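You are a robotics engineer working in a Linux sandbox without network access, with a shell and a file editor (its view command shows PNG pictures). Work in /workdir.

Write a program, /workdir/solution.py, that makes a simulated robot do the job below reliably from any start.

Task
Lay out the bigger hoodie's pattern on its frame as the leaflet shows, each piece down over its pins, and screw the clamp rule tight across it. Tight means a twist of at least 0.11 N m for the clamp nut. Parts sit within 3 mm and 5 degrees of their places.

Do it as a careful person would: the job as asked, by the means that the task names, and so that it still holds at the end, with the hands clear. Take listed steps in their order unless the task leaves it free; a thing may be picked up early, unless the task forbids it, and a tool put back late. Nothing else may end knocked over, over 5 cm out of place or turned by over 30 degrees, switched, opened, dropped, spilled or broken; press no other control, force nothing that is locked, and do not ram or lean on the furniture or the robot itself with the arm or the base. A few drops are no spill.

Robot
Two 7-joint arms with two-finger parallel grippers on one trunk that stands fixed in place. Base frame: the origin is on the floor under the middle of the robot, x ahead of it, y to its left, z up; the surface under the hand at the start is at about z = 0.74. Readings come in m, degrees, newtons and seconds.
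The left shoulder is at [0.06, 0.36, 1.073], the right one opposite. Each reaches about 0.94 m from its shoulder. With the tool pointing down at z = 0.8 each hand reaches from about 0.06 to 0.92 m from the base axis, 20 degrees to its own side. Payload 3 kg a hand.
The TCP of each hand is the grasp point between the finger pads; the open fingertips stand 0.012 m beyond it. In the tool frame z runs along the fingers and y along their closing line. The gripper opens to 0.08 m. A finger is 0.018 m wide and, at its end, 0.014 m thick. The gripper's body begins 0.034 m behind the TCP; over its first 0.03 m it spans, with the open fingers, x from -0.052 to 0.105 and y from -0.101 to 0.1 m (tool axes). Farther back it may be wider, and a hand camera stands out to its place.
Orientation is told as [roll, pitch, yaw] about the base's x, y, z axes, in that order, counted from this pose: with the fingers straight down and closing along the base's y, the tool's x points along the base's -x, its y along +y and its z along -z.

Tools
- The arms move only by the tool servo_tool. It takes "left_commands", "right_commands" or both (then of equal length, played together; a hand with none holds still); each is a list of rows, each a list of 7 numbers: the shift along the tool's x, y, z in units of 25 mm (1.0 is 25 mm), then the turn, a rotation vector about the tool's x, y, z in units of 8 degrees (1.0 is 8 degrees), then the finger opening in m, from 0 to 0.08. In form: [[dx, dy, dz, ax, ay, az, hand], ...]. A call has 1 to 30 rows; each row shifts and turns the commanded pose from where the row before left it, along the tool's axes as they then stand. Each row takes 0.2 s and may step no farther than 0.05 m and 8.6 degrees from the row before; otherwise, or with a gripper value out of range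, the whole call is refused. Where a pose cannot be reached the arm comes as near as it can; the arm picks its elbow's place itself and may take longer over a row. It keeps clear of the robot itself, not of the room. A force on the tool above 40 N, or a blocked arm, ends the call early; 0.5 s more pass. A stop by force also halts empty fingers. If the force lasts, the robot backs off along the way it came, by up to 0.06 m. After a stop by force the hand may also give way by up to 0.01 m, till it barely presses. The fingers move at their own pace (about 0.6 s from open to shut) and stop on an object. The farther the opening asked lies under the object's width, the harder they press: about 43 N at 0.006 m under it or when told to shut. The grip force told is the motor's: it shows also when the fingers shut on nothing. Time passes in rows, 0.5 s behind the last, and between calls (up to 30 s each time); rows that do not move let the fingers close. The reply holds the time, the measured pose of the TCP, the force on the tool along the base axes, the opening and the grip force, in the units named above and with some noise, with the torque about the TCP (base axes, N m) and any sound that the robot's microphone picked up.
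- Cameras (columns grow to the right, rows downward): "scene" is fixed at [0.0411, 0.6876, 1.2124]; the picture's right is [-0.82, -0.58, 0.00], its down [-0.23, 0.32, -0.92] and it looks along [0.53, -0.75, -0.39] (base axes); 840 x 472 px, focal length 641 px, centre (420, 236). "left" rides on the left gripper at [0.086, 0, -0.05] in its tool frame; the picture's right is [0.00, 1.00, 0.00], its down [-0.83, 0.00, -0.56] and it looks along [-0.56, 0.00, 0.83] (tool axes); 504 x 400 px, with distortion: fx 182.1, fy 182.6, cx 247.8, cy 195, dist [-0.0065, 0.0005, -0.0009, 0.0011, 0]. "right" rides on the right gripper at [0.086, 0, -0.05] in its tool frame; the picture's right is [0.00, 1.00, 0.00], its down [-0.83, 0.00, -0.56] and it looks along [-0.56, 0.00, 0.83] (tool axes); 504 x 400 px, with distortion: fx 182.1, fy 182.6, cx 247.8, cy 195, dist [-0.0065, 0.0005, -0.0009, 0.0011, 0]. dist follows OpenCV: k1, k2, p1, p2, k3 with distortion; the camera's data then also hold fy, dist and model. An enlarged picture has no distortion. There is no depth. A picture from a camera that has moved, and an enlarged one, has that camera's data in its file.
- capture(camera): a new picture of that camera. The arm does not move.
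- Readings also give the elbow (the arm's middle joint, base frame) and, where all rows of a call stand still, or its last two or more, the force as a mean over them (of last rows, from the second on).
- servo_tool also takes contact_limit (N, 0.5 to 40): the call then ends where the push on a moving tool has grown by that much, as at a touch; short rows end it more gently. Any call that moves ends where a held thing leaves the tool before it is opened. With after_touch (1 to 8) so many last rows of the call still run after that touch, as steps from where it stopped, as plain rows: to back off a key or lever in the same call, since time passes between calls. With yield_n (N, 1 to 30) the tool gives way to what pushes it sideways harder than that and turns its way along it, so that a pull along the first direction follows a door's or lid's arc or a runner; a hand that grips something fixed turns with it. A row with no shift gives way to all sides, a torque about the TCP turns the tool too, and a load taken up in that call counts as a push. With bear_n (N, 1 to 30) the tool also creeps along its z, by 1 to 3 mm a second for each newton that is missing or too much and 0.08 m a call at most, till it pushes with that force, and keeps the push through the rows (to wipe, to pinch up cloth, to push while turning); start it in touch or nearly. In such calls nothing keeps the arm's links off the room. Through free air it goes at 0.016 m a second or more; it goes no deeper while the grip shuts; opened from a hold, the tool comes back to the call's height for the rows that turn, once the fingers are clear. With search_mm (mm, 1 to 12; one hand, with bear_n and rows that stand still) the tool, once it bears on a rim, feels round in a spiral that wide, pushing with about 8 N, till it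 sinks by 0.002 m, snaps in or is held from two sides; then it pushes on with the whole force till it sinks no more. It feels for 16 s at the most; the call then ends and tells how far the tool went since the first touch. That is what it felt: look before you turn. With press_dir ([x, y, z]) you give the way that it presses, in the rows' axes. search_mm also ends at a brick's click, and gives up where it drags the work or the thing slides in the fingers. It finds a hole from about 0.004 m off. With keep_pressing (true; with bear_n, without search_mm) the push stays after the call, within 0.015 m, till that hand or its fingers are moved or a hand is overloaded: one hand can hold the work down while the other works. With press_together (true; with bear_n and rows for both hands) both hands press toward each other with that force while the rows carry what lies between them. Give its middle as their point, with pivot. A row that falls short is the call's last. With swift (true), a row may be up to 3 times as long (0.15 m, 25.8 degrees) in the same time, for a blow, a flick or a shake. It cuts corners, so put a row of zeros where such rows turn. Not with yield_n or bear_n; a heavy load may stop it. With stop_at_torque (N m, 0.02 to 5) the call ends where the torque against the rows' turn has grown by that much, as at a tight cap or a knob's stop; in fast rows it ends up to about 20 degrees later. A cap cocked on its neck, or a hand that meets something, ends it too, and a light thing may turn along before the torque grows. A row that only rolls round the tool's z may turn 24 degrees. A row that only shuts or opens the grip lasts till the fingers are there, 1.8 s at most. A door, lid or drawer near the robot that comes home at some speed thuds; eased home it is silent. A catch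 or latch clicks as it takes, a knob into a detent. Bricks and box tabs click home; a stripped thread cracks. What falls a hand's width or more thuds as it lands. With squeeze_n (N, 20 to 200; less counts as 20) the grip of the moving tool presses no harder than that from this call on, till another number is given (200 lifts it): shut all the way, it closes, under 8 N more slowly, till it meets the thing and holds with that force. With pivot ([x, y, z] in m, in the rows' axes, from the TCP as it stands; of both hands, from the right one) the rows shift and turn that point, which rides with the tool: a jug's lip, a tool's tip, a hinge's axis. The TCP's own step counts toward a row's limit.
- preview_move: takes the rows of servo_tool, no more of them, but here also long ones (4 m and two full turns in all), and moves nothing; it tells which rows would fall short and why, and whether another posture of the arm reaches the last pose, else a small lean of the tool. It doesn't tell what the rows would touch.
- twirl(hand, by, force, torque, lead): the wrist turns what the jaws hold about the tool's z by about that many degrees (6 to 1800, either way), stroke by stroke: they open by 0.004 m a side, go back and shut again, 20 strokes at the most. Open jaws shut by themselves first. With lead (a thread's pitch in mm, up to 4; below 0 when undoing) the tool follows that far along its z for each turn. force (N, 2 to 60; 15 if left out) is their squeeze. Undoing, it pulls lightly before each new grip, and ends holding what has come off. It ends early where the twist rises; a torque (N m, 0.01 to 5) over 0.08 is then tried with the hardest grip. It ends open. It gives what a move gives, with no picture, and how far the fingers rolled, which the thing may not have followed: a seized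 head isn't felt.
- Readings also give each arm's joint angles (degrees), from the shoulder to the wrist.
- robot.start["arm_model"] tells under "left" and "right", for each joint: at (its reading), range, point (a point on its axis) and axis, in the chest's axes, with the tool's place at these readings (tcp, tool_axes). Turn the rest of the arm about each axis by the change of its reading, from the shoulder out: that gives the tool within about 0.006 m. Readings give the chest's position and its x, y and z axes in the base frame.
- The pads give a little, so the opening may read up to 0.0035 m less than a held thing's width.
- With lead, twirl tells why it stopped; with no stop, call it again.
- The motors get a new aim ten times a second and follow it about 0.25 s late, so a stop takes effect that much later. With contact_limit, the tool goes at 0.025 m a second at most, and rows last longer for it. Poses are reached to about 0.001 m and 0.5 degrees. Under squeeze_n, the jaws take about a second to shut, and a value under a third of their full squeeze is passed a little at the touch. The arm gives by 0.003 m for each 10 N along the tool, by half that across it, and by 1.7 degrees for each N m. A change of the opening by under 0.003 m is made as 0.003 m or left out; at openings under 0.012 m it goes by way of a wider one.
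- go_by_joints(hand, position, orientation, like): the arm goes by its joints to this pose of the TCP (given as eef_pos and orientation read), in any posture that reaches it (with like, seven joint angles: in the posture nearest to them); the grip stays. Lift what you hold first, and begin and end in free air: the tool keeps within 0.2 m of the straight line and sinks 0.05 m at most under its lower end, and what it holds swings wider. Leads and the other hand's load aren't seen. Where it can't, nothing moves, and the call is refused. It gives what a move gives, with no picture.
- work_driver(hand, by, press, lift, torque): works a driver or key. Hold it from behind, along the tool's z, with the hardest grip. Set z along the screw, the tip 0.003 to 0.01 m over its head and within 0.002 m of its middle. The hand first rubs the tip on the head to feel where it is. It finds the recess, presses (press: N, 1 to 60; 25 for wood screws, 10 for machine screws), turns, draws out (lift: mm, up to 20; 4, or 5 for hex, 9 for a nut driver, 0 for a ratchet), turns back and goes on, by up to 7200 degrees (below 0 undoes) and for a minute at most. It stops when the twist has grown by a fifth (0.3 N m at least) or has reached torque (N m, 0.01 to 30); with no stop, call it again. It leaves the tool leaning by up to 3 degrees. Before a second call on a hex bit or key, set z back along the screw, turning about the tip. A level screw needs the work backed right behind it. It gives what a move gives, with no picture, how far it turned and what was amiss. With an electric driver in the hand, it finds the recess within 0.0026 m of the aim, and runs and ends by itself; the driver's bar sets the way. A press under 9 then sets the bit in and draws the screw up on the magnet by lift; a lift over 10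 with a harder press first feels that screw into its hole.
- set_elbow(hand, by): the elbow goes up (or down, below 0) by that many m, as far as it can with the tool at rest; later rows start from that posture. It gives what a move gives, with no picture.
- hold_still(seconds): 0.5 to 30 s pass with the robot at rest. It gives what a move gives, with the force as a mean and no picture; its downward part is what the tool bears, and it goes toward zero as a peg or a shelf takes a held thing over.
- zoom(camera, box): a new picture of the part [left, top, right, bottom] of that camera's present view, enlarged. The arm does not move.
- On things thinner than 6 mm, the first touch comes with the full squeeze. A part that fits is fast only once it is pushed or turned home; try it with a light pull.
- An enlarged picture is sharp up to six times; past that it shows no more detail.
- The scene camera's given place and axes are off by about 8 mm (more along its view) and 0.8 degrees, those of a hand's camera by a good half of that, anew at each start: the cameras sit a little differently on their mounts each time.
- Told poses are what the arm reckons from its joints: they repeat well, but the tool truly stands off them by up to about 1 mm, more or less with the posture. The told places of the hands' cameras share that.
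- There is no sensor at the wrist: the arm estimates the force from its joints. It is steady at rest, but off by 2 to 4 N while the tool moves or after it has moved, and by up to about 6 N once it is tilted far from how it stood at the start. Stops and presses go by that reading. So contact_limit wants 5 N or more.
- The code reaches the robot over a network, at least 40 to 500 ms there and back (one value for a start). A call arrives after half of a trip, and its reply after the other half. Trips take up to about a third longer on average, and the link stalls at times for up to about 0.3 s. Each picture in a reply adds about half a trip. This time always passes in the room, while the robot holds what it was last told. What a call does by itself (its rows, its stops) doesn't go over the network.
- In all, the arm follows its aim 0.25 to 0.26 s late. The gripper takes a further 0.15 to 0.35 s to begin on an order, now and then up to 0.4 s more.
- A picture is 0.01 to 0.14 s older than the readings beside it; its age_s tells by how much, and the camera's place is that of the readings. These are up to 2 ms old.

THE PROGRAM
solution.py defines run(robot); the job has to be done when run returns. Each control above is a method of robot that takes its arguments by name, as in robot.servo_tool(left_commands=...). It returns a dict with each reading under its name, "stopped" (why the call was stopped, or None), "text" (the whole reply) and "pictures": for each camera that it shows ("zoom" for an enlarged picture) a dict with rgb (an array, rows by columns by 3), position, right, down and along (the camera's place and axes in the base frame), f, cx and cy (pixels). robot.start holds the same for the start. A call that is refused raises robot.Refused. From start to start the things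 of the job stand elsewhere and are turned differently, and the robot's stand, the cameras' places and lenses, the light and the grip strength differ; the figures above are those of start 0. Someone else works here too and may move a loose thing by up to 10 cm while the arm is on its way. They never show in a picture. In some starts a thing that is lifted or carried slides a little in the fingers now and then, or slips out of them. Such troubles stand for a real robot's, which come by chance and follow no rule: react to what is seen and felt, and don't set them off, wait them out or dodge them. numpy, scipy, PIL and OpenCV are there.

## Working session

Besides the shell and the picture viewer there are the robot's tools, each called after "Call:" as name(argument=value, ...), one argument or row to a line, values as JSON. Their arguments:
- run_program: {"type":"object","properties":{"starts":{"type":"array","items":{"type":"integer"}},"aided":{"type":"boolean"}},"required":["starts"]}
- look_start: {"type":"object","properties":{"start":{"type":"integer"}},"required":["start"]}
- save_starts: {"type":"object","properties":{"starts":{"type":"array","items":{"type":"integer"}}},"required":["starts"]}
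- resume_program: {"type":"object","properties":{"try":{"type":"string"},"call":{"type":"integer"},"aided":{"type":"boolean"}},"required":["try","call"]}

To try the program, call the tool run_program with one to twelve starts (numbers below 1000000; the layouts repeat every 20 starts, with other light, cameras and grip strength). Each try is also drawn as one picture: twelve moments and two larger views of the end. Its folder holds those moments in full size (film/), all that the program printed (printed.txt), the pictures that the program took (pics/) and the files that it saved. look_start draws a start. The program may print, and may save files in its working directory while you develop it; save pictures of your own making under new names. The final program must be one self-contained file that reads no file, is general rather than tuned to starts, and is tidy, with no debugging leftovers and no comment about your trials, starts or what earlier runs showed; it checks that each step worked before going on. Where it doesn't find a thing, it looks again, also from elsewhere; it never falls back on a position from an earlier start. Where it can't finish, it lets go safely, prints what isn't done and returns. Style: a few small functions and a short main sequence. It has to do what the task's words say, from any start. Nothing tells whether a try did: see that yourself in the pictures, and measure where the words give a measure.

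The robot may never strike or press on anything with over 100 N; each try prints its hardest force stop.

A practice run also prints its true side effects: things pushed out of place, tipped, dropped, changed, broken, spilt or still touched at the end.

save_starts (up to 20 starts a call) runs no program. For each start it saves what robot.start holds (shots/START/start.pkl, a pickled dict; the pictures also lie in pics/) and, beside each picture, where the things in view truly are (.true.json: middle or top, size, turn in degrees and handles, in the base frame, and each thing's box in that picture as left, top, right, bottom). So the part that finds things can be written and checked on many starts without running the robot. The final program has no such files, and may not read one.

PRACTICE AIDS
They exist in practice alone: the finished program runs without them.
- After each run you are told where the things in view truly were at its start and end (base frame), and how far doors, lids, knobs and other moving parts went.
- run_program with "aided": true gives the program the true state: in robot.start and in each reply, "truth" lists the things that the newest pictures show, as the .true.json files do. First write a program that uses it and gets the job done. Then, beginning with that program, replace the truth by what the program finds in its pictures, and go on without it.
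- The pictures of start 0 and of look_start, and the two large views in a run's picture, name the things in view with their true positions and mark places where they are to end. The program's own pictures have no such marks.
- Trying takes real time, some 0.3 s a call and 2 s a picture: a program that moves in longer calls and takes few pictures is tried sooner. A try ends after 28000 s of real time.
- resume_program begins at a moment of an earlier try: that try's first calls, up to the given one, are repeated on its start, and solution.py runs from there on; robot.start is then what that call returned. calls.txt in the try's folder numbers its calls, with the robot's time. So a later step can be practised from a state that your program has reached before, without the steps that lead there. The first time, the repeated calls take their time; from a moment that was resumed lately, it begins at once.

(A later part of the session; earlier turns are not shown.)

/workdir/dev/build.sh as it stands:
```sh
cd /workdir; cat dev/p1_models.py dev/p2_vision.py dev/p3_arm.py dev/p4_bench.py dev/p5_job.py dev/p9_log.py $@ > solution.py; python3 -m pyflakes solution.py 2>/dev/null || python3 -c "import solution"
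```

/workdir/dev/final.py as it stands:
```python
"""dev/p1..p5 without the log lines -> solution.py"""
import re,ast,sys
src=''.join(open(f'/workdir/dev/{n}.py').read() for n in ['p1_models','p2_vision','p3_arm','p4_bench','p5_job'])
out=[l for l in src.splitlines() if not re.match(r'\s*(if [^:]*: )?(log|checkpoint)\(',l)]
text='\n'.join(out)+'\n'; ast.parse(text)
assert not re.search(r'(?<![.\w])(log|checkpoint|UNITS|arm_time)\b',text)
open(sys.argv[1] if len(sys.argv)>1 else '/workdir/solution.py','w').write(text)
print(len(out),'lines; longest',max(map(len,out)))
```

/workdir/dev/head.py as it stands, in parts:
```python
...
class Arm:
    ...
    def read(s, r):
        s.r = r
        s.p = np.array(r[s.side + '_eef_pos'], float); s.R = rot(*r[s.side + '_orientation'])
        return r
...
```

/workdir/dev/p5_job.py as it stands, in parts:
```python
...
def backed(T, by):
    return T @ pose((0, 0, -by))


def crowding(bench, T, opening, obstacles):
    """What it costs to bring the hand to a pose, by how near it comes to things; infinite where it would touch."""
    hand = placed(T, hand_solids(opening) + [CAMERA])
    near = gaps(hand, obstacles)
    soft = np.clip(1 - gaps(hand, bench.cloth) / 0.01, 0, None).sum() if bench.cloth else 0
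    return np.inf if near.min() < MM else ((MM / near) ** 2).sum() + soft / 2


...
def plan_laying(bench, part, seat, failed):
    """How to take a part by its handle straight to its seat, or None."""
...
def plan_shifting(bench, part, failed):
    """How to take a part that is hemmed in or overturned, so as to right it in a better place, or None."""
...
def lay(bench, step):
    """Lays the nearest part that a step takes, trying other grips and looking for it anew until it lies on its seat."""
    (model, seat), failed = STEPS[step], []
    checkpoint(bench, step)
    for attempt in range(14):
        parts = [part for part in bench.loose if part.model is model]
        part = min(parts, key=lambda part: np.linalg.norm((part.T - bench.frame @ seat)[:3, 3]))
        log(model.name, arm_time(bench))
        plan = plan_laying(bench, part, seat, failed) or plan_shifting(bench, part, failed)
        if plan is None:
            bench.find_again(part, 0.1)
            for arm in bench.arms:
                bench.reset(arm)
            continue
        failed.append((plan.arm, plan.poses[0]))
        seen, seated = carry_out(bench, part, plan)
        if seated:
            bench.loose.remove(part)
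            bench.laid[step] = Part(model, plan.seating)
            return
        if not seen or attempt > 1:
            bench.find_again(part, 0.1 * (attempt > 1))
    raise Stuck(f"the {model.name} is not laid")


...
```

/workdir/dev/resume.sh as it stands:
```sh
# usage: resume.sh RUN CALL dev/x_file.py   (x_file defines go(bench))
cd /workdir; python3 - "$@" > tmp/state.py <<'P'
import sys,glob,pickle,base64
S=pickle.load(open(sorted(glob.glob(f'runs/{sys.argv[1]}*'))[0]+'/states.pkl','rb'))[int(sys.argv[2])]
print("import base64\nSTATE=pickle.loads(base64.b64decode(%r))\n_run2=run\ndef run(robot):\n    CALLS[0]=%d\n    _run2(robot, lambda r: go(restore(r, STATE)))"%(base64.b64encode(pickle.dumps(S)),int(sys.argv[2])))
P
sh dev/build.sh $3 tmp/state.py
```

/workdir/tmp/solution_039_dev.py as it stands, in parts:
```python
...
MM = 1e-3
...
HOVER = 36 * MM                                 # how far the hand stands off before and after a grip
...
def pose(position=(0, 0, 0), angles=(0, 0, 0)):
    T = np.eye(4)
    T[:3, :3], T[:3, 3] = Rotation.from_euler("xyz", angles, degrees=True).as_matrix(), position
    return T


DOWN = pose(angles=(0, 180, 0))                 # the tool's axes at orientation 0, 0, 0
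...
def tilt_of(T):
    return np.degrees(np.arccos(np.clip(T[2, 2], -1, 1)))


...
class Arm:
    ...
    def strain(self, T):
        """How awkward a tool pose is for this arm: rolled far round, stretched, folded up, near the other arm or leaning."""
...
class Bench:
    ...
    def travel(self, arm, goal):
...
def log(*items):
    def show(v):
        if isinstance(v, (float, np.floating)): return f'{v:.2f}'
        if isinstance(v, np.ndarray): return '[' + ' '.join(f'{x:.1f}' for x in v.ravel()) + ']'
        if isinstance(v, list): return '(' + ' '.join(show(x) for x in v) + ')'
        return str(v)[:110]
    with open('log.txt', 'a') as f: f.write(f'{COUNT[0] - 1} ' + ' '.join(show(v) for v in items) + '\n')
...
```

Call:
resume_program(
  try="039_start108",
  call=741,
)

```text
start 108: the program ran to its end; ended at 1140 s after 2 calls; force stops 0; side effects: none; picture: runs/040_start108/film.png
truly, at the start (base frame, m): front piece middle [0.35, 0.265, 0.76], turned -86.0 degrees; front piece middle [0.53, -0.255, 0.76], turned -93.0 degrees; yoke piece middle [0.56, -0.34, 0.76], turned -78.0 degrees; yoke piece middle [0.426, 0.153, 0.76], turned -5.0 degrees; side panel middle [0.493, 0.374, 0.751], turned -73.0 degrees; side panel middle [0.402, -0.418, 0.757], turned 129.0 degrees; sleeve piece middle [0.36, -0.255, 0.76], turned -87.0 degrees; sleeve piece middle [0.48, 0.265, 0.76], turned -94.0 degrees; cuff piece middle [0.612, 0.298, 0.76], turned -24.0 degrees; cuff piece middle [0.435, -0.34, 0.76], turned -104.0 degrees; hood half middle [0.555, 0.185, 0.76], turned -75.0 degrees; hood half middle [0.445, -0.265, 0.76], turned -110.0 degrees; centre strip middle [0.35, -0.312, 0.76], turned -90.0 degrees; neck insert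 middle [0.497, -0.34, 0.76], turned -65.0 degrees; hood gusset middle [0.315, 0.184, 0.76], turned 154.0 degrees; hem band middle [0.326, -0.102, 0.76], turned -90.0 degrees
truly, at the end (base frame, m): front piece middle [0.432, -0.076, 0.774], turned -90.0 degrees; front piece middle [0.432, -0.004, 0.774], turned -90.0 degrees; yoke piece middle [0.502, -0.075, 0.774], turned -90.0 degrees; yoke piece middle [0.502, -0.004, 0.774], turned -89.0 degrees; side panel middle [0.432, 0.032, 0.774], turned -90.0 degrees; side panel middle [0.432, -0.111, 0.774], turned -90.0 degrees; sleeve piece middle [0.456, -0.145, 0.774], turned -90.0 degrees; sleeve piece middle [0.455, 0.065, 0.774], turned -90.0 degrees; cuff piece middle [0.395, 0.065, 0.774], turned -90.0 degrees; cuff piece middle [0.395, -0.145, 0.774], turned -90.0 degrees; hood half middle [0.551, -0.071, 0.774], turned -90.0 degrees; hood half middle [0.551, -0.009, 0.774], turned -90.0 degrees; centre strip middle [0.432, -0.04, 0.774], turned -90.0 degrees; neck insert middle [0.501, -0.04, 0.774], turned -90.0 degrees; hood gusset middle [0.55, -0.04, 0.774], turned 90.0 degrees; hem band middle [0.374, -0.04, 0.774], turned -90.0 degrees
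time_s: 1137.9
left_eef_pos: [0.4201, 0.55, 1.0501]
left_orientation: [0.2, 0.0, 0.2]
left_ft_force: [-3.7, -1.5, 2.3]
left_ft_torque: [0.33, -0.2, 0.12]
left_gripper_width: 0.0298
left_grip_force: 0.2
left_joint angles: [-44.8, -24.1, 16.3, 145.9, 7.7, 57.5, -33.8]
left_elbow: [0.0359, 0.3031, 1.3939]
right_eef_pos: [0.3438, -0.3598, 0.8166]
right_orientation: [0.1, -0.3, 11.3]
right_ft_force: [-1.6, -1.1, 0.8]
right_ft_torque: [0.12, -0.08, -0.13]
right_gripper_width: 0.0335
right_grip_force: 0.0
right_joint angles: [60.5, -6.5, -72.7, 174.0, -38.0, 9.7, 14.0]
right_elbow: [0.1232, -0.4091, 1.3902]
right hand out of reach, approached as far as the arm can: row 1 (row 1: the arm would meet the robot's body; short by 0.031 m and 1.0 degrees)
right joints allow a turn about the tool's z of: [100.0, 0.0]
chest position: [-0.0, 0.0003, 1.073]
chest axes: [[1.0, 0.0, -0.0001], [0.0, 1.0, -0.0001], [0.0001, 0.0001, 1.0]]
right hand would fall short: row 1, 2, 3, 4 (row 1: the arm would meet the robot's body; short by 0.01 m and 0.0 degrees; another posture of the arm reaches the last pose)
time_s: 1139.3
left_eef_pos: [0.4201, 0.5499, 1.0503]
left_orientation: [0.2, 0.0, 0.2]
left_ft_force: [-3.9, -1.5, 2.3]
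left_ft_torque: [0.25, -0.33, 0.12]
left_gripper_width: 0.0298
left_grip_force: 0.0
left_joint angles: [-44.8, -24.1, 16.3, 145.9, 7.7, 57.5, -33.8]
left_elbow: [0.0359, 0.3031, 1.3939]
right_eef_pos: [0.3438, -0.36, 0.8166]
right_orientation: [0.1, -0.3, 11.3]
right_ft_force: [-1.6, -1.2, 0.7]
right_ft_torque: [0.11, -0.08, -0.14]
right_gripper_width: 0.0335
right_grip_force: 0.1
right_joint angles: [60.4, -6.5, -72.7, 174.0, -38.0, 9.7, 14.0]
right_elbow: [0.1232, -0.4091, 1.3902]
right hand out of reach, approached as far as the arm can: row 1 (row 1: the arm would meet the robot's body; short by 0.01 m and 0.0 degrees)
right joints allow a turn about the tool's z of: [100.0, 0.0]
chest position: [-0.0001, 0.0001, 1.073]
chest axes: [[1.0, 0.0, 0.0], [0.0, 1.0, 0.0], [0.0, 0.0, 1.0]]
```

```bash
cd /workdir && cp tmp/final_039.py solution.py && md5sum solution.py
```

```text
6a6e8aaf572bc695873765d96277e69e  solution.py
```

```bash
cd /workdir && cp dev/p5_job.py tmp/p5_039.py && python3 - <<'E'
p='/workdir/dev/p5_job.py'; s=open(p).read()
old="        plan = plan_laying(bench, part, seat, failed) or plan_shifting(bench, part, failed)\n"
new=("        # A part that keeps failing may lie where the arm is cramped, so every fifth attempt moves it elsewhere.\n"
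     "        plan = attempt % 5 < 4 and plan_laying(bench, part, seat, failed) or plan_shifting(bench, part, failed)\n")
assert s.count(old)==1
open(p,'w').write(s.replace(old,new))
E
sed -n '/^def lay(/,/^def lay_out/p;/^def set_aside/,/^def carry_out/p;/^def run/,$p' dev/p5_job.py; cat dev/x_resume_lay.py; sh dev/build.sh
```

```text
def set_aside(bench, arm):
    """Lowers the held part onto a free spot, as upright as the hand can hold it."""
    model, obstacles, things = arm.load.model, bench.obstacles(but=arm.load), bench.solids(but=arm.load) + bench.cloth
    upright, plans = righted(model, arm.held) @ pose(-arm.held[:3, 3]) @ arm.held, []
    for spot, yaw in product(free_spots(bench, things, arm.T[:3, 3]), range(0, 360, 45)):
        T = pose(spot, (0, 0, yaw)) @ upright
        floors = bench.floors(carry(T, model.shapes[1] * 1.3))
        T = raised(T, floors.max() - lowest(T, model.points))
        goal = T @ inv(arm.held)
        if gaps(placed(T, model.solids), things).min() > 4 * MM:
            cost = crowding(bench, goal, arm.span + 6 * MM, obstacles) + arm.strain(goal) + np.ptp(floors) / (4 * MM)
            plans.append(Plan(cost, arm, [goal]))
    if plan := first_reachable(bench, plans):
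        bench.travel(arm, raised(plan.poses[0], 8 * MM))
    arm.move(raised(arm.aim, -bench.clearance(model, arm.T @ arm.held) - MM), step=1.5 * MM, contact_limit=7)


def carry_out(bench, part, plan):
def lay(bench, step):
    """Lays the nearest part that a step takes, trying other grips and looking for it anew until it lies on its seat."""
    (model, seat), failed = STEPS[step], []
    checkpoint(bench, step)
    for attempt in range(14):
        parts = [part for part in bench.loose if part.model is model]
        part = min(parts, key=lambda part: np.linalg.norm((part.T - bench.frame @ seat)[:3, 3]))
        log(model.name, arm_time(bench))
        # A part that keeps failing may lie where the arm is cramped, so every fifth attempt moves it elsewhere.
        plan = attempt % 5 < 4 and plan_laying(bench, part, seat, failed) or plan_shifting(bench, part, failed)
        if plan is None:
            bench.find_again(part, 0.1)
            for arm in bench.arms:
                bench.reset(arm)
            continue
        failed.append((plan.arm, plan.poses[0]))
        seen, seated = carry_out(bench, part, plan)
        if seated:
            bench.loose.remove(part)
            bench.laid[step] = Part(model, plan.seating)
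            return
        if not seen or attempt > 1:
            bench.find_again(part, 0.1 * (attempt > 1))
    raise Stuck(f"the {model.name} is not laid")


def lay_out(bench, steps):
def run(robot):
    bench, tight = Bench(robot), False
    try:
        bench.survey()
        lay_out(bench, PIECES)
        for step in (RULE_STEP, LEFT_NUT, RIGHT_NUT):
            lay(bench, step)
        checkpoint(bench, 'laid')
        clamp(bench)
        tight = True
        lay_out(bench, UNCOVERED)
        print("Done: the pattern is laid out and the clamp rule is screwed tight.")
    except Exception as trouble:
        log('TRACE', *__import__('traceback').format_exc().splitlines()[-7:])
        undone = [f"lay the {model.name}" for step, (model, _) in enumerate(STEPS) if step not in bench.laid]
        print(f"Stopped: {trouble}. Not done: {', '.join(undone + ['screw the clamp rule tight'] * (not tight))}.")
    withdraw(bench)


def go(bench):
    arm = bench.arms[0]
    try:
        for model, seat in STEPS[len(bench.laid):len(bench.laid) + 1]:
            lay(bench, model, seat)
        print('laid')
    except Stuck as e: print('stuck', e)
```

Call:
run_program(
  starts=[108],
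)

```text
start 108: the program ran to its end; ended at 1658 s after 886 calls; force stops 0; side effects: none; picture: runs/041_start108/film.png
truly, at the start (base frame, m): front piece middle [0.35, 0.265, 0.76], turned -86.0 degrees; front piece middle [0.53, -0.255, 0.76], turned -93.0 degrees; yoke piece middle [0.56, -0.34, 0.76], turned -78.0 degrees; yoke piece middle [0.426, 0.153, 0.76], turned -5.0 degrees; side panel middle [0.493, 0.374, 0.751], turned -73.0 degrees; side panel middle [0.402, -0.418, 0.757], turned 129.0 degrees; sleeve piece middle [0.36, -0.255, 0.76], turned -87.0 degrees; sleeve piece middle [0.48, 0.265, 0.76], turned -94.0 degrees; cuff piece middle [0.612, 0.298, 0.76], turned -24.0 degrees; cuff piece middle [0.435, -0.34, 0.76], turned -104.0 degrees; hood half middle [0.555, 0.185, 0.76], turned -75.0 degrees; hood half middle [0.445, -0.265, 0.76], turned -110.0 degrees; centre strip middle [0.35, -0.312, 0.76], turned -90.0 degrees; neck insert middle [0.497, -0.34, 0.76], turned -65.0 degrees; hood gusset middle [0.315, 0.184, 0.76], turned 154.0 degrees; hem band middle [0.326, -0.102, 0.76], turned -90.0 degrees
truly, at the end (base frame, m): front piece middle [0.432, -0.076, 0.774], turned -89.0 degrees; front piece middle [0.43, -0.004, 0.774], turned -89.0 degrees; yoke piece middle [0.501, -0.075, 0.774], turned -90.0 degrees; yoke piece middle [0.5, -0.004, 0.774], turned -89.0 degrees; side panel middle [0.43, 0.031, 0.774], turned -90.0 degrees; side panel middle [0.431, -0.112, 0.774], turned -89.0 degrees; sleeve piece middle [0.456, -0.144, 0.774], turned -89.0 degrees; sleeve piece middle [0.454, 0.065, 0.774], turned -89.0 degrees; cuff piece middle [0.393, 0.064, 0.774], turned -90.0 degrees;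 cuff piece middle [0.395, -0.146, 0.774], turned -89.0 degrees; hood half middle [0.55, -0.07, 0.774], turned -90.0 degrees; hood half middle [0.549, -0.007, 0.774], turned -89.0 degrees; centre strip middle [0.431, -0.04, 0.774], turned -89.0 degrees; neck insert middle [0.5, -0.039, 0.774], turned -89.0 degrees; hood gusset middle [0.549, -0.038, 0.774], turned 91.0 degrees; hem band middle [0.374, -0.04, 0.774], turned -90.0 degrees
Done: the pattern is laid out and the clamp rule is screwed tight.
```

```bash
cd /workdir && cp tmp/final_039.py solution.py; awk '/CHECKPOINT 17/{f=1} f' runs/041_start108/log.txt | grep -v "frame\|junk" | cut -c1-190 | head -70; cat dev/sum.py | head -30
```

```text
262 CHECKPOINT 17 call 715
262 clamp nut 1084.80
262   plan 0.54 left ([-0.2 0.3 11.4] [0.1 -0.0 20.1])
263   track 0.68 [1.6 -0.1 -1.3 -0.4 -7.5 1.1]
264   track 0.97 [-1.4 0.4 1.2 0.6 7.4 -0.1]
264   both  0.90 [-1.7 0.3 1.4 0.7 7.5 -0.6]
264   width 22.70 27.10
265   held 0.95 [-0.0 -0.7 -0.4 0.0 -0.0 -0.3] [-0.2 -0.5 16.5] 0.43
266   miss [0.8 0.4 0.2]
267   held 0.95 [0.4 0.1 -0.1 -0.0 -0.1 -0.2] [-0.2 -0.5 16.5] 0.43
268   miss [0.5 0.5 0.2]
268   STOP 735 8 (left hand): the force on the tool changed by as much as was asked; the commanded pose now lies on the row's  line, as far along as the tool got [-2.0 -0.8 0.8] [-0.7 -1.9 1
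268 move failed left True [1.5 -0.4 -1.5 -0.0 0.4 -0.2] (-5.20 26.00 32.80 137.30 -34.80 24.60 77.30)
268   down [-0.9 0.5 -0.4 -0.1 0.1 -0.4] (-2.00 -0.80 0.80)
269   track 0.96 [0.2 -0.3 -0.2 0.0 0.4 -2.5]
270   lies [-0.4 -0.4 0.2 0.4 0.5 -0.3]
270 CHECKPOINT 18 call 739
270 clamp nut 1122.30
270   plan 2.47 right ([-12.2 15.8 8.9])
271   track 0.82 [0.0 0.3 0.5 1.9 -1.4 -1.1]
272   track 0.95 [0.2 0.4 -1.1 2.0 -0.1 -1.5]
272   both  0.80 [-0.1 -0.0 0.1 0.4 0.5 -1.1]
272   width 22.60 27.10
272   plan 0.86 right ([-0.4 52.5 -90.2])
272   STOP 753 8 (right hand): the force on the tool changed by as much as was asked; the commanded pose now lies on the row' s line, as far along as the tool got [-1.3 -0.8 1.7] [0.2 0.9 1.
272 move failed right True [0.8 -0.3 -0.9 0.0 0.0 0.1] (-58.00 31.20 35.70 145.80 46.60 42.50 22.90)
273   track 1.00 [0.4 1.2 -0.7 12.1 -1.0 -1.5]
273   unwound right (2.80 -26.50 -29.10 145.60 -14.80 58.60 -16.00) [420.4 -550.0 1049.9]
274 clamp nut 1168.40
274   plan 0.53 right ([0.6 -4.7 70.1] [0.1 -0.2 -19.9])
275   track 0.97 [-0.0 -1.4 0.5 -4.6 0.9 -1.8]
276   track 0.94 [0.5 0.5 -0.5 -0.1 0.1 -1.2]
276   both  0.90 [0.2 0.0 -0.1 -0.3 0.0 -1.7]
276   width 22.70 27.30
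277   held 0.94 [0.5 0.7 -0.4 -0.3 0.3 -1.5] [-1.0 -0.3 16.4] 0.83
278   miss [1.0 0.4 0.4]
279   held 0.92 [0.2 0.1 -0.4 0.2 -0.1 0.3] [-1.1 -0.3 16.4] 0.99
280   miss [0.6 0.2 0.8]
280   STOP 782 8 (right hand): the force on the tool changed by as much as was asked; the commanded pose now lies on the row' s line, as far along as the tool got [-2.6 -0.4 0.9] [-0.8 -1.3 
280 move failed right True [0.6 0.3 -0.3 0.1 0.1 0.1] (56.80 20.50 -27.80 145.00 28.90 19.00 21.50)
280   down [0.4 -0.2 -0.4 0.2 -0.2 0.5] (-0.80 -1.30 0.60)
281   track 0.95 [-0.2 0.1 -0.1 -1.1 0.3 -2.3]
282   lies [-0.2 -0.1 -0.6 -0.9 0.1 0.5]
282 CHECKPOINT laid call 786
284   nut 0.99 [-0.1 -0.2 -0.1] gap 6.33 [-0.3 0.0 0.0 0.6 0.2 -2.7]
284   twirl 3.00 1080.00 7 None -166.00 [1.1 0.1 2.6 -0.2 0.4 13.9] 1285.50
286   nut 0.98 [-0.2 -0.2 -0.4] gap 2.95 [-0.4 0.1 -0.1 0.5 0.3 4.0]
286   twirl 2.15 774.00 6 None -48.90 [0.5 -0.3 1.5 0.8 0.1 5.6] 1348.00
288   nut 0.98 [-0.3 -0.3 -0.1] gap 0.74 [-0.5 0.1 0.2 0.4 0.2 -3.3]
290   nut 0.98 [0.0 0.0 -0.2] gap 6.20 [0.2 0.0 0.0 0.1 -0.6 -1.5]
290   twirl 3.00 1040.00 7 None -146.40 [0.9 0.4 2.1 0.0 0.7 -5.8] 1438.20
292   nut 0.99 [0.0 0.0 0.1] gap 3.45 [0.1 0.0 0.2 0.1 -0.5 5.2]
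292   twirl 3.00 1040.00 7 None -136.40 [0.7 1.4 3.1 0.1 -0.6 4.0] 1517.20
294   nut 0.96 [-0.0 -0.0 -0.1] gap 0.46 [0.2 -0.0 0.1 0.2 -0.6 -5.4]
294   twirl 1.46 103.00 3 the twist at the wrist rose to the torque asked for -79.70 [-0.5 -0.7 -0.1 0.4 0.2 1.9] 1550.00
296   nut 0.98 [0.2 0.0 0.0] gap 0.22 [0.1 0.2 0.2 0.1 -0.4 -5.1]
296 CHECKPOINT second tight call 849
298   nut 0.98 [-0.2 -0.3 0.0] gap 0.78 [-0.4 0.1 0.2 0.4 0.1 -3.3]
298   twirl 1.78 287.00 4 the twist at the wrist rose to the torque asked for -76.10 [1.0 -0.6 1.3 0.1 0.3 13.6] 1599.70
300   nut 0.98 [-0.3 -0.3 -0.0] gap -0.04 [-0.5 0.1 0.2 0.5 0.3 3.8]
302   nut 0.98 [-0.0 -0.0 0.0] gap 0.26 [0.1 -0.0 0.2 0.1 -0.5 -4.9]
302   twirl 1.26 21.00 2 the twist at the wrist rose to the torque asked for -21.00 [0.5 1.2 0.3 -0.0 -0.2 0.0] 1635.40
304   nut 0.96 [-0.1 -0.0 -0.0] gap 0.17 [0.2 -0.1 0.1 0.1 -0.5 -5.1]
304 CHECKPOINT inspect call 874
306   seated right hood gusset 0.96 [-0.6 0.0 0.1 0.2 0.8 0.4] True
307   seated right neck insert 0.95 [0.2 0.3 -0.7 0.2 0.3 0.2] True
308   seated right hood half 0.90 [0.3 0.2 -0.4 -0.3 0.5 -0.0] True
309   seated right hood half 0.96 [-0.6 -0.2 0.0 0.1 0.9 -0.1] True
310   seated right yoke 0.90 [0.5 0.3 -0.6 -0.1 0.5 0.5] True
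311   seated right yoke 0.93 [0.4 0.1 -1.4 0.2 0.2 -0.8] True
import sys,glob,re,os
def summary(run, tail=4):
    L=open(run+'/log.txt').read().splitlines()
    heads=[i for i,l in enumerate(L) if re.match(r'-?\d+ (hood|neck|centre|front|yoke|hem|side|cuff|sleeve|clamp)',l)]+[len(L)]
    cps=[l for l in L if 'CHECKPOINT' in l]
    print('==',os.path.basename(run),open(run+'/printed.txt').read().strip()[-150:],'| attempts',len(heads)-1,'| survey',cps[0] if cps else None,'| last',cps[-1] if cps else None)
    for a,b in zip(heads,heads[1:]):
        seg=L[a:b]
        if any('CHECKPOINT' in l for l in seg): continue
        # up to the first sign of trouble
        keep=[l for l in seg if not ('  frame' in l and float(l.split()[2])>0.65 and float(l.split()[3])>0.4) and '  junk' not in l]
        k=next((i for i,l in enumerate(keep) if i>1 and ('  plan' in l or '  seen' in l)),len(keep))
        print(seg[0], '|', keep[1][keep[1].index('plan'):][:60] if len(keep)>1 and 'plan' in keep[1] else '')
        for l in keep[max(2,k-tail):k]: print('     ',re.sub(r'\s+',' ',l)[:105])
for a in sys.argv[1].split(','):
    for run in sorted(glob.glob(f'/workdir/runs/{a}*')): summary(run,int(sys.argv[2]) if len(sys.argv)>2 else 2)
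```

```bash
cd /workdir && python3 - <<'E'
p='/workdir/dev/p5_job.py'; s=open(p).read()
old="""            cost = crowding(bench, goal, arm.span + 6 * MM, obstacles) + arm.strain(goal) + np.ptp(floors) / (4 * MM)
"""
new="""            strain = arm.strain(goal) + arm.strain(backed(pose(spot) @ DOWN, HOVER))
            cost = crowding(bench, goal, arm.span + 6 * MM, obstacles) + strain + np.ptp(floors) / (4 * MM)
"""
assert s.count(old)==1
s=s.replace(old,new)
old='''    """Lowers the held part onto a free spot, as upright as the hand can hold it."""'''
new='''    """Lowers the held part, as upright as the hand can hold it, onto a free spot that is easily reached from above."""'''
assert s.count(old)==1
open(p,'w').write(s.replace(old,new))
E
cat > dev/x_trap.py <<'E'

_free, _first = free_spots, [True]
def free_spots(bench, things, near):
    spots = _free(bench, things, near)
    if _first.pop() if _first else False:
        return np.array([[0.344, -0.360, spots[0][2]]])
    return spots
def go(bench):
    try:
        lay(bench, RIGHT_NUT)
        print('laid')
    except Stuck as e: print('stuck', e)
E
sh dev/resume.sh 041_start108 739 dev/x_trap.py
```

```text
(no output)
```

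Call:
resume_program(
  try="041_start108",
  call=739,
)

```text
start 108: the program ran to its end; ended at 1208 s after 50 calls; force stops 0; side effects: none; picture: runs/042_start108/film.png
truly, at the start (base frame, m): front piece middle [0.35, 0.265, 0.76], turned -86.0 degrees; front piece middle [0.53, -0.255, 0.76], turned -93.0 degrees; yoke piece middle [0.56, -0.34, 0.76], turned -78.0 degrees; yoke piece middle [0.426, 0.153, 0.76], turned -5.0 degrees; side panel middle [0.493, 0.374, 0.751], turned -73.0 degrees; side panel middle [0.402, -0.418, 0.757], turned 129.0 degrees; sleeve piece middle [0.36, -0.255, 0.76], turned -87.0 degrees; sleeve piece middle [0.48, 0.265, 0.76], turned -94.0 degrees; cuff piece middle [0.612, 0.298, 0.76], turned -24.0 degrees; cuff piece middle [0.435, -0.34, 0.76], turned -104.0 degrees; hood half middle [0.555, 0.185, 0.76], turned -75.0 degrees; hood half middle [0.445, -0.265, 0.76], turned -110.0 degrees; centre strip middle [0.35, -0.312, 0.76], turned -90.0 degrees; neck insert middle [0.497, -0.34, 0.76], turned -65.0 degrees; hood gusset middle [0.315, 0.184, 0.76], turned 154.0 degrees; hem band middle [0.326, -0.102, 0.76], turned -90.0 degrees
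truly, at the end (base frame, m): front piece middle [0.432, -0.075, 0.774], turned -90.0 degrees; front piece middle [0.432, -0.004, 0.774], turned -90.0 degrees; yoke piece middle [0.501, -0.076, 0.774], turned -91.0 degrees; yoke piece middle [0.501, -0.004, 0.774], turned -89.0 degrees; side panel middle [0.432, 0.031, 0.774], turned -90.0 degrees; side panel middle [0.432, -0.112, 0.774], turned -90.0 degrees; sleeve piece middle [0.456, -0.144, 0.774], turned -89.0 degrees; sleeve piece middle [0.456, 0.065, 0.774], turned -90.0 degrees; cuff piece middle [0.395, 0.065, 0.774], turned -90.0 degrees; cuff piece middle [0.395, -0.145, 0.774], turned -90.0 degrees; hood half middle [0.55, -0.071, 0.774], turned -90.0 degrees; hood half middle [0.551, -0.008, 0.774], turned -90.0 degrees; centre strip middle [0.432, -0.04, 0.774], turned -90.0 degrees; neck insert middle [0.501, -0.04, 0.774], turned -90.0 degrees; hood gusset middle [0.55, -0.04, 0.774], turned 90.0 degrees; hem band middle [0.375, -0.04, 0.774], turned -90.0 degrees
laid
```

```bash
cd /workdir && cp tmp/final_039.py solution.py; grep -v "frame\|junk" runs/042_start108/log.txt | cut -c1-170 | head -90
```

```text
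-1 CHECKPOINT 18 call 740
-1 clamp nut 1125.00
-1   plan 2.47 right ([-12.2 15.8 8.9])
0   track 0.82 [0.1 0.1 0.3 1.8 -1.4 -1.2]
1   track 0.94 [0.2 0.3 -0.8 1.6 -0.9 -1.1]
1   both  0.85 [0.1 0.1 -0.0 1.0 -0.6 -1.2]
1   width 22.60 27.40
1   plan 2.70 right ([-0.2 52.6 -45.1])
2   track 1.00 [0.2 0.9 -0.6 12.1 -0.6 -1.0]
2   unwound right (3.00 -26.70 -29.30 145.80 -15.00 58.60 -15.70) [419.8 -549.6 1050.1]
3 clamp nut 1168.00
3   plan 1.36 right ([0.1 4.5 -55.0] [0.1 -0.2 -9.9])
4   track 0.86 [-0.4 -0.6 0.4 -3.8 0.7 -0.8]
5   track 0.95 [-0.1 0.3 -0.3 -0.1 -0.1 -1.2]
5   both  0.85 [-0.0 -0.6 -0.8 -0.6 -0.2 -0.7]
5   width 22.60 27.50
6   held 0.95 [-0.4 0.8 0.8 0.4 0.5 -1.0] [0.7 -0.5 16.2] -0.94
7   miss [1.1 0.5 1.3]
8   held 0.96 [0.0 0.1 0.3 0.0 0.0 0.2] [0.6 -0.5 16.3] -0.85
9   miss [0.1 0.1 0.7]
9   down [0.3 -0.4 0.1 -0.1 0.1 0.3] (-1.40 0.70 -0.20)
10   track 0.92 [-0.1 0.7 -1.0 0.8 -0.4 0.5]
11   lies [0.3 -0.1 -0.5 0.7 -0.1 0.3]
```

```bash
cd /workdir && cat > dev/x_trap.py <<'E'

_free, _first, _pick = free_spots, [True], pick
def free_spots(bench, things, near):
    spots = _free(bench, things, near)
    if _first.pop() if _first else False:
        return np.array([[0.344, -0.360, spots[0][2]]])
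    return spots
def pick(bench, arm, part, hold, grip):
    log('  at', part.T[:3, 3] / MM, tilt_of(part.T @ grip @ DOWN))
    if np.linalg.norm(part.T[:2, 3] - (0.344, -0.360)) < 0.015 and tilt_of(part.T @ grip @ DOWN) < 9:
        arm.opening = hold.width + 9 * MM
        bench.travel(arm, backed(part.T @ grip, 1.5 * HOVER)); log('  refused')
        return False
    return _pick(bench, arm, part, hold, grip)
def go(bench):
    try:
        lay(bench, RIGHT_NUT)
        print('laid')
    except Stuck as e: print('stuck', e)
E
sh dev/resume.sh 041_start108 739 dev/x_trap.py
```

```text
(no output)
```

Call:
resume_program(
  try="041_start108",
  call=739,
)

```text
start 108: the program ran to its end; ended at 1412 s after 175 calls; force stops 0; side effects: none; picture: runs/043_start108/film.png
truly, at the start (base frame, m): front piece middle [0.35, 0.265, 0.76], turned -86.0 degrees; front piece middle [0.53, -0.255, 0.76], turned -93.0 degrees; yoke piece middle [0.56, -0.34, 0.76], turned -78.0 degrees; yoke piece middle [0.426, 0.153, 0.76], turned -5.0 degrees; side panel middle [0.493, 0.374, 0.751], turned -73.0 degrees; side panel middle [0.402, -0.418, 0.757], turned 129.0 degrees; sleeve piece middle [0.36, -0.255, 0.76], turned -87.0 degrees; sleeve piece middle [0.48, 0.265, 0.76], turned -94.0 degrees; cuff piece middle [0.612, 0.298, 0.76], turned -24.0 degrees; cuff piece middle [0.435, -0.34, 0.76], turned -104.0 degrees; hood half middle [0.555, 0.185, 0.76], turned -75.0 degrees; hood half middle [0.445, -0.265, 0.76], turned -110.0 degrees; centre strip middle [0.35, -0.312, 0.76], turned -90.0 degrees; neck insert middle [0.497, -0.34, 0.76], turned -65.0 degrees; hood gusset middle [0.315, 0.184, 0.76], turned 154.0 degrees; hem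 band middle [0.326, -0.102, 0.76], turned -90.0 degrees
truly, at the end (base frame, m): front piece middle [0.432, -0.075, 0.774], turned -90.0 degrees; front piece middle [0.432, -0.004, 0.774], turned -90.0 degrees; yoke piece middle [0.501, -0.076, 0.774], turned -91.0 degrees; yoke piece middle [0.501, -0.004, 0.774], turned -89.0 degrees; side panel middle [0.432, 0.031, 0.774], turned -90.0 degrees; side panel middle [0.432, -0.112, 0.774], turned -90.0 degrees; sleeve piece middle [0.456, -0.144, 0.774], turned -89.0 degrees; sleeve piece middle [0.456, 0.065, 0.774], turned -89.0 degrees; cuff piece middle [0.395, 0.065, 0.774], turned -90.0 degrees; cuff piece middle [0.395, -0.145, 0.774], turned -90.0 degrees; hood half middle [0.55, -0.071, 0.774], turned -90.0 degrees; hood half middle [0.551, -0.008, 0.774], turned -90.0 degrees; centre strip middle [0.432, -0.04, 0.774], turned -90.0 degrees; neck insert middle [0.501, -0.04, 0.774], turned -90.0 degrees; hood gusset middle [0.55, -0.04, 0.774], turned 90.0 degrees; hem band middle [0.375, -0.04, 0.774], turned -90.0 degrees
laid
```

```bash
cd /workdir && cp tmp/final_039.py solution.py; grep -v "frame\|junk" runs/043_start108/log.txt | cut -c1-150 | head -90
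```

```text
-1 CHECKPOINT 18 call 740
-1 clamp nut 1125.00
-1   plan 2.47 right ([-12.2 15.8 8.9])
-1   at [271.9 -242.9 745.6] 19.90
0   track 0.82 [0.1 0.2 0.3 2.0 -1.4 -1.4]
1   track 0.94 [-0.0 0.3 -0.7 1.2 -1.0 -1.1]
1   both  0.81 [0.1 0.2 -0.3 0.6 -1.4 -0.9]
1   width 22.60 26.60
1   plan 2.68 right ([0.2 52.8 -44.9])
2   track 1.00 [0.3 1.7 -0.6 12.7 -1.0 -1.2]
2   unwound right (3.00 -26.50 -29.30 145.70 -15.00 58.60 -15.60) [419.9 -550.2 1049.6]
3 clamp nut 1166.40
3   plan 1.37 right ([0.1 5.0 -55.2] [0.0 -0.1 -9.9])
3   at [343.4 -359.3 748.7] 5.02
3   refused
4   track 0.82 [0.1 -1.0 0.7 -4.7 1.0 -1.5]
5 clamp nut 1180.90
5   plan 1.66 right ([0.1 0.3 -5.2] [-0.0 -0.2 -20.0])
5   at [344.2 -360.0 749.3] 0.30
5   refused
6   track 0.95 [-0.1 -0.2 -0.4 0.4 0.4 -1.1]
9   seen clamp nut 1 0.84 [-127.4 -320.5 -13.2] 0.31
11   seen clamp nut 4 0.83 [-127.5 -320.3 -13.5] 0.21
13   seen clamp nut 1 0.84 [-127.6 -320.4 -13.6] 0.08
15   seen clamp nut 4 0.86 [-127.5 -320.3 -13.5] 0.33
33   seen clamp nut 2 0.44 [88.9 126.9 21.1] 106.77
44   seen clamp nut 1 1.03 [-127.6 -320.5 -13.9] 0.28
44 clamp nut 1301.40
44   plan 1.71 right ([0.3 -0.2 38.4] [0.1 -0.2 -19.9])
44   at [344.1 -360.5 749.0] 0.30
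44   refused
45   track 0.97 [0.3 0.2 0.1 -0.7 0.2 -0.1]
48   seen clamp nut 1 0.87 [-127.4 -320.3 -13.3] 0.35
48 clamp nut 1324.30
48   plan 0.76 right ([0.2 19.8 18.3])
48   at [344.3 -360.4 749.6] 19.81
49   track 0.82 [0.4 0.3 -1.4 0.4 -0.3 0.1]
50   track 0.93 [-0.4 -0.1 0.8 -0.9 1.2 0.2]
50   both  0.80 [-0.3 -0.1 0.7 -0.0 0.5 0.2]
50   width 22.80 26.80
50   plan 0.49 right ([0.1 16.6 0.0])
50   STOP 873 7 (right hand): the force on the tool changed by as much as was asked; the commanded pose now lies on the row' s line, as far along as t
50 move failed right True [-0.3 -0.6 -0.9 -0.2 -0.0 0.1] (-119.60 -36.20 128.00 142.60 48.50 43.20 -34.10)
51   track 0.87 [-0.1 -0.1 -0.4 -1.7 3.9 -1.1]
54   seen clamp nut 1 0.92 [-29.6 -321.0 -13.7] 0.33
54 clamp nut 1370.20
54   plan 0.39 right ([-0.3 0.2 -9.8] [0.1 -0.1 -20.0])
54   at [442.1 -361.0 749.2] 0.35
55   track 0.96 [0.0 0.0 -0.3 0.4 0.5 -0.5]
56   track 0.96 [-0.1 -0.1 -0.2 -0.4 -0.1 -1.0]
56   both  0.96 [0.4 -0.1 -0.5 -0.2 -0.3 -0.0]
56   width 22.80 27.50
57   held 0.96 [-0.5 0.1 0.4 -0.3 -0.1 -0.3] [0.2 -0.4 16.4] -0.22
58   miss [1.6 0.5 0.6]
59   held 0.96 [0.2 0.2 0.1 0.1 -0.0 -0.2] [0.3 -0.4 16.4] -0.24
60   miss [0.3 0.4 0.1]
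60   down [0.3 0.3 0.2 0.4 -0.2 0.1] (-0.40 -1.30 2.70)
61   track 0.97 [-0.5 -0.4 -1.0 -0.1 0.8 2.6]
62   lies [-0.1 0.1 -0.8 0.2 0.8 0.1]
```

```bash
cd /workdir && python3 dev/final.py && python3 dev/lint.py; diff tmp/final_039.py solution.py; cp solution.py tmp/final_044.py; md5sum solution.py; ls runs | grep -c "start2[0-9][0-9]$"
```

```text
1255 lines; longest 130
1113c1113
<     """Lowers the held part onto a free spot, as upright as the hand can hold it."""
---
>     """Lowers the held part, as upright as the hand can hold it, onto a free spot that is easily reached from above."""
1122c1122,1123
<             cost = crowding(bench, goal, arm.span + 6 * MM, obstacles) + arm.strain(goal) + np.ptp(floors) / (4 * MM)
---
>             strain = arm.strain(goal) + arm.strain(backed(pose(spot) @ DOWN, HOVER))
>             cost = crowding(bench, goal, arm.span + 6 * MM, obstacles) + strain + np.ptp(floors) / (4 * MM)
1151c1152,1153
<         plan = plan_laying(bench, part, seat, failed) or plan_shifting(bench, part, failed)
---
>         # A part that keeps failing may lie where the arm is cramped, so every fifth attempt moves it elsewhere.
>         plan = attempt % 5 < 4 and plan_laying(bench, part, seat, failed) or plan_shifting(bench, part, failed)
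6f9ec3de048d405d8c151218e4355d50  solution.py
0
Traceback (most recent call last):
  File "/workdir/dev/lint.py", line 2, in <module>
    t=ast.parse(open(sys.argv[1]).read())
                     ~~~~~~~~^^^
IndexError: list index out of range
```

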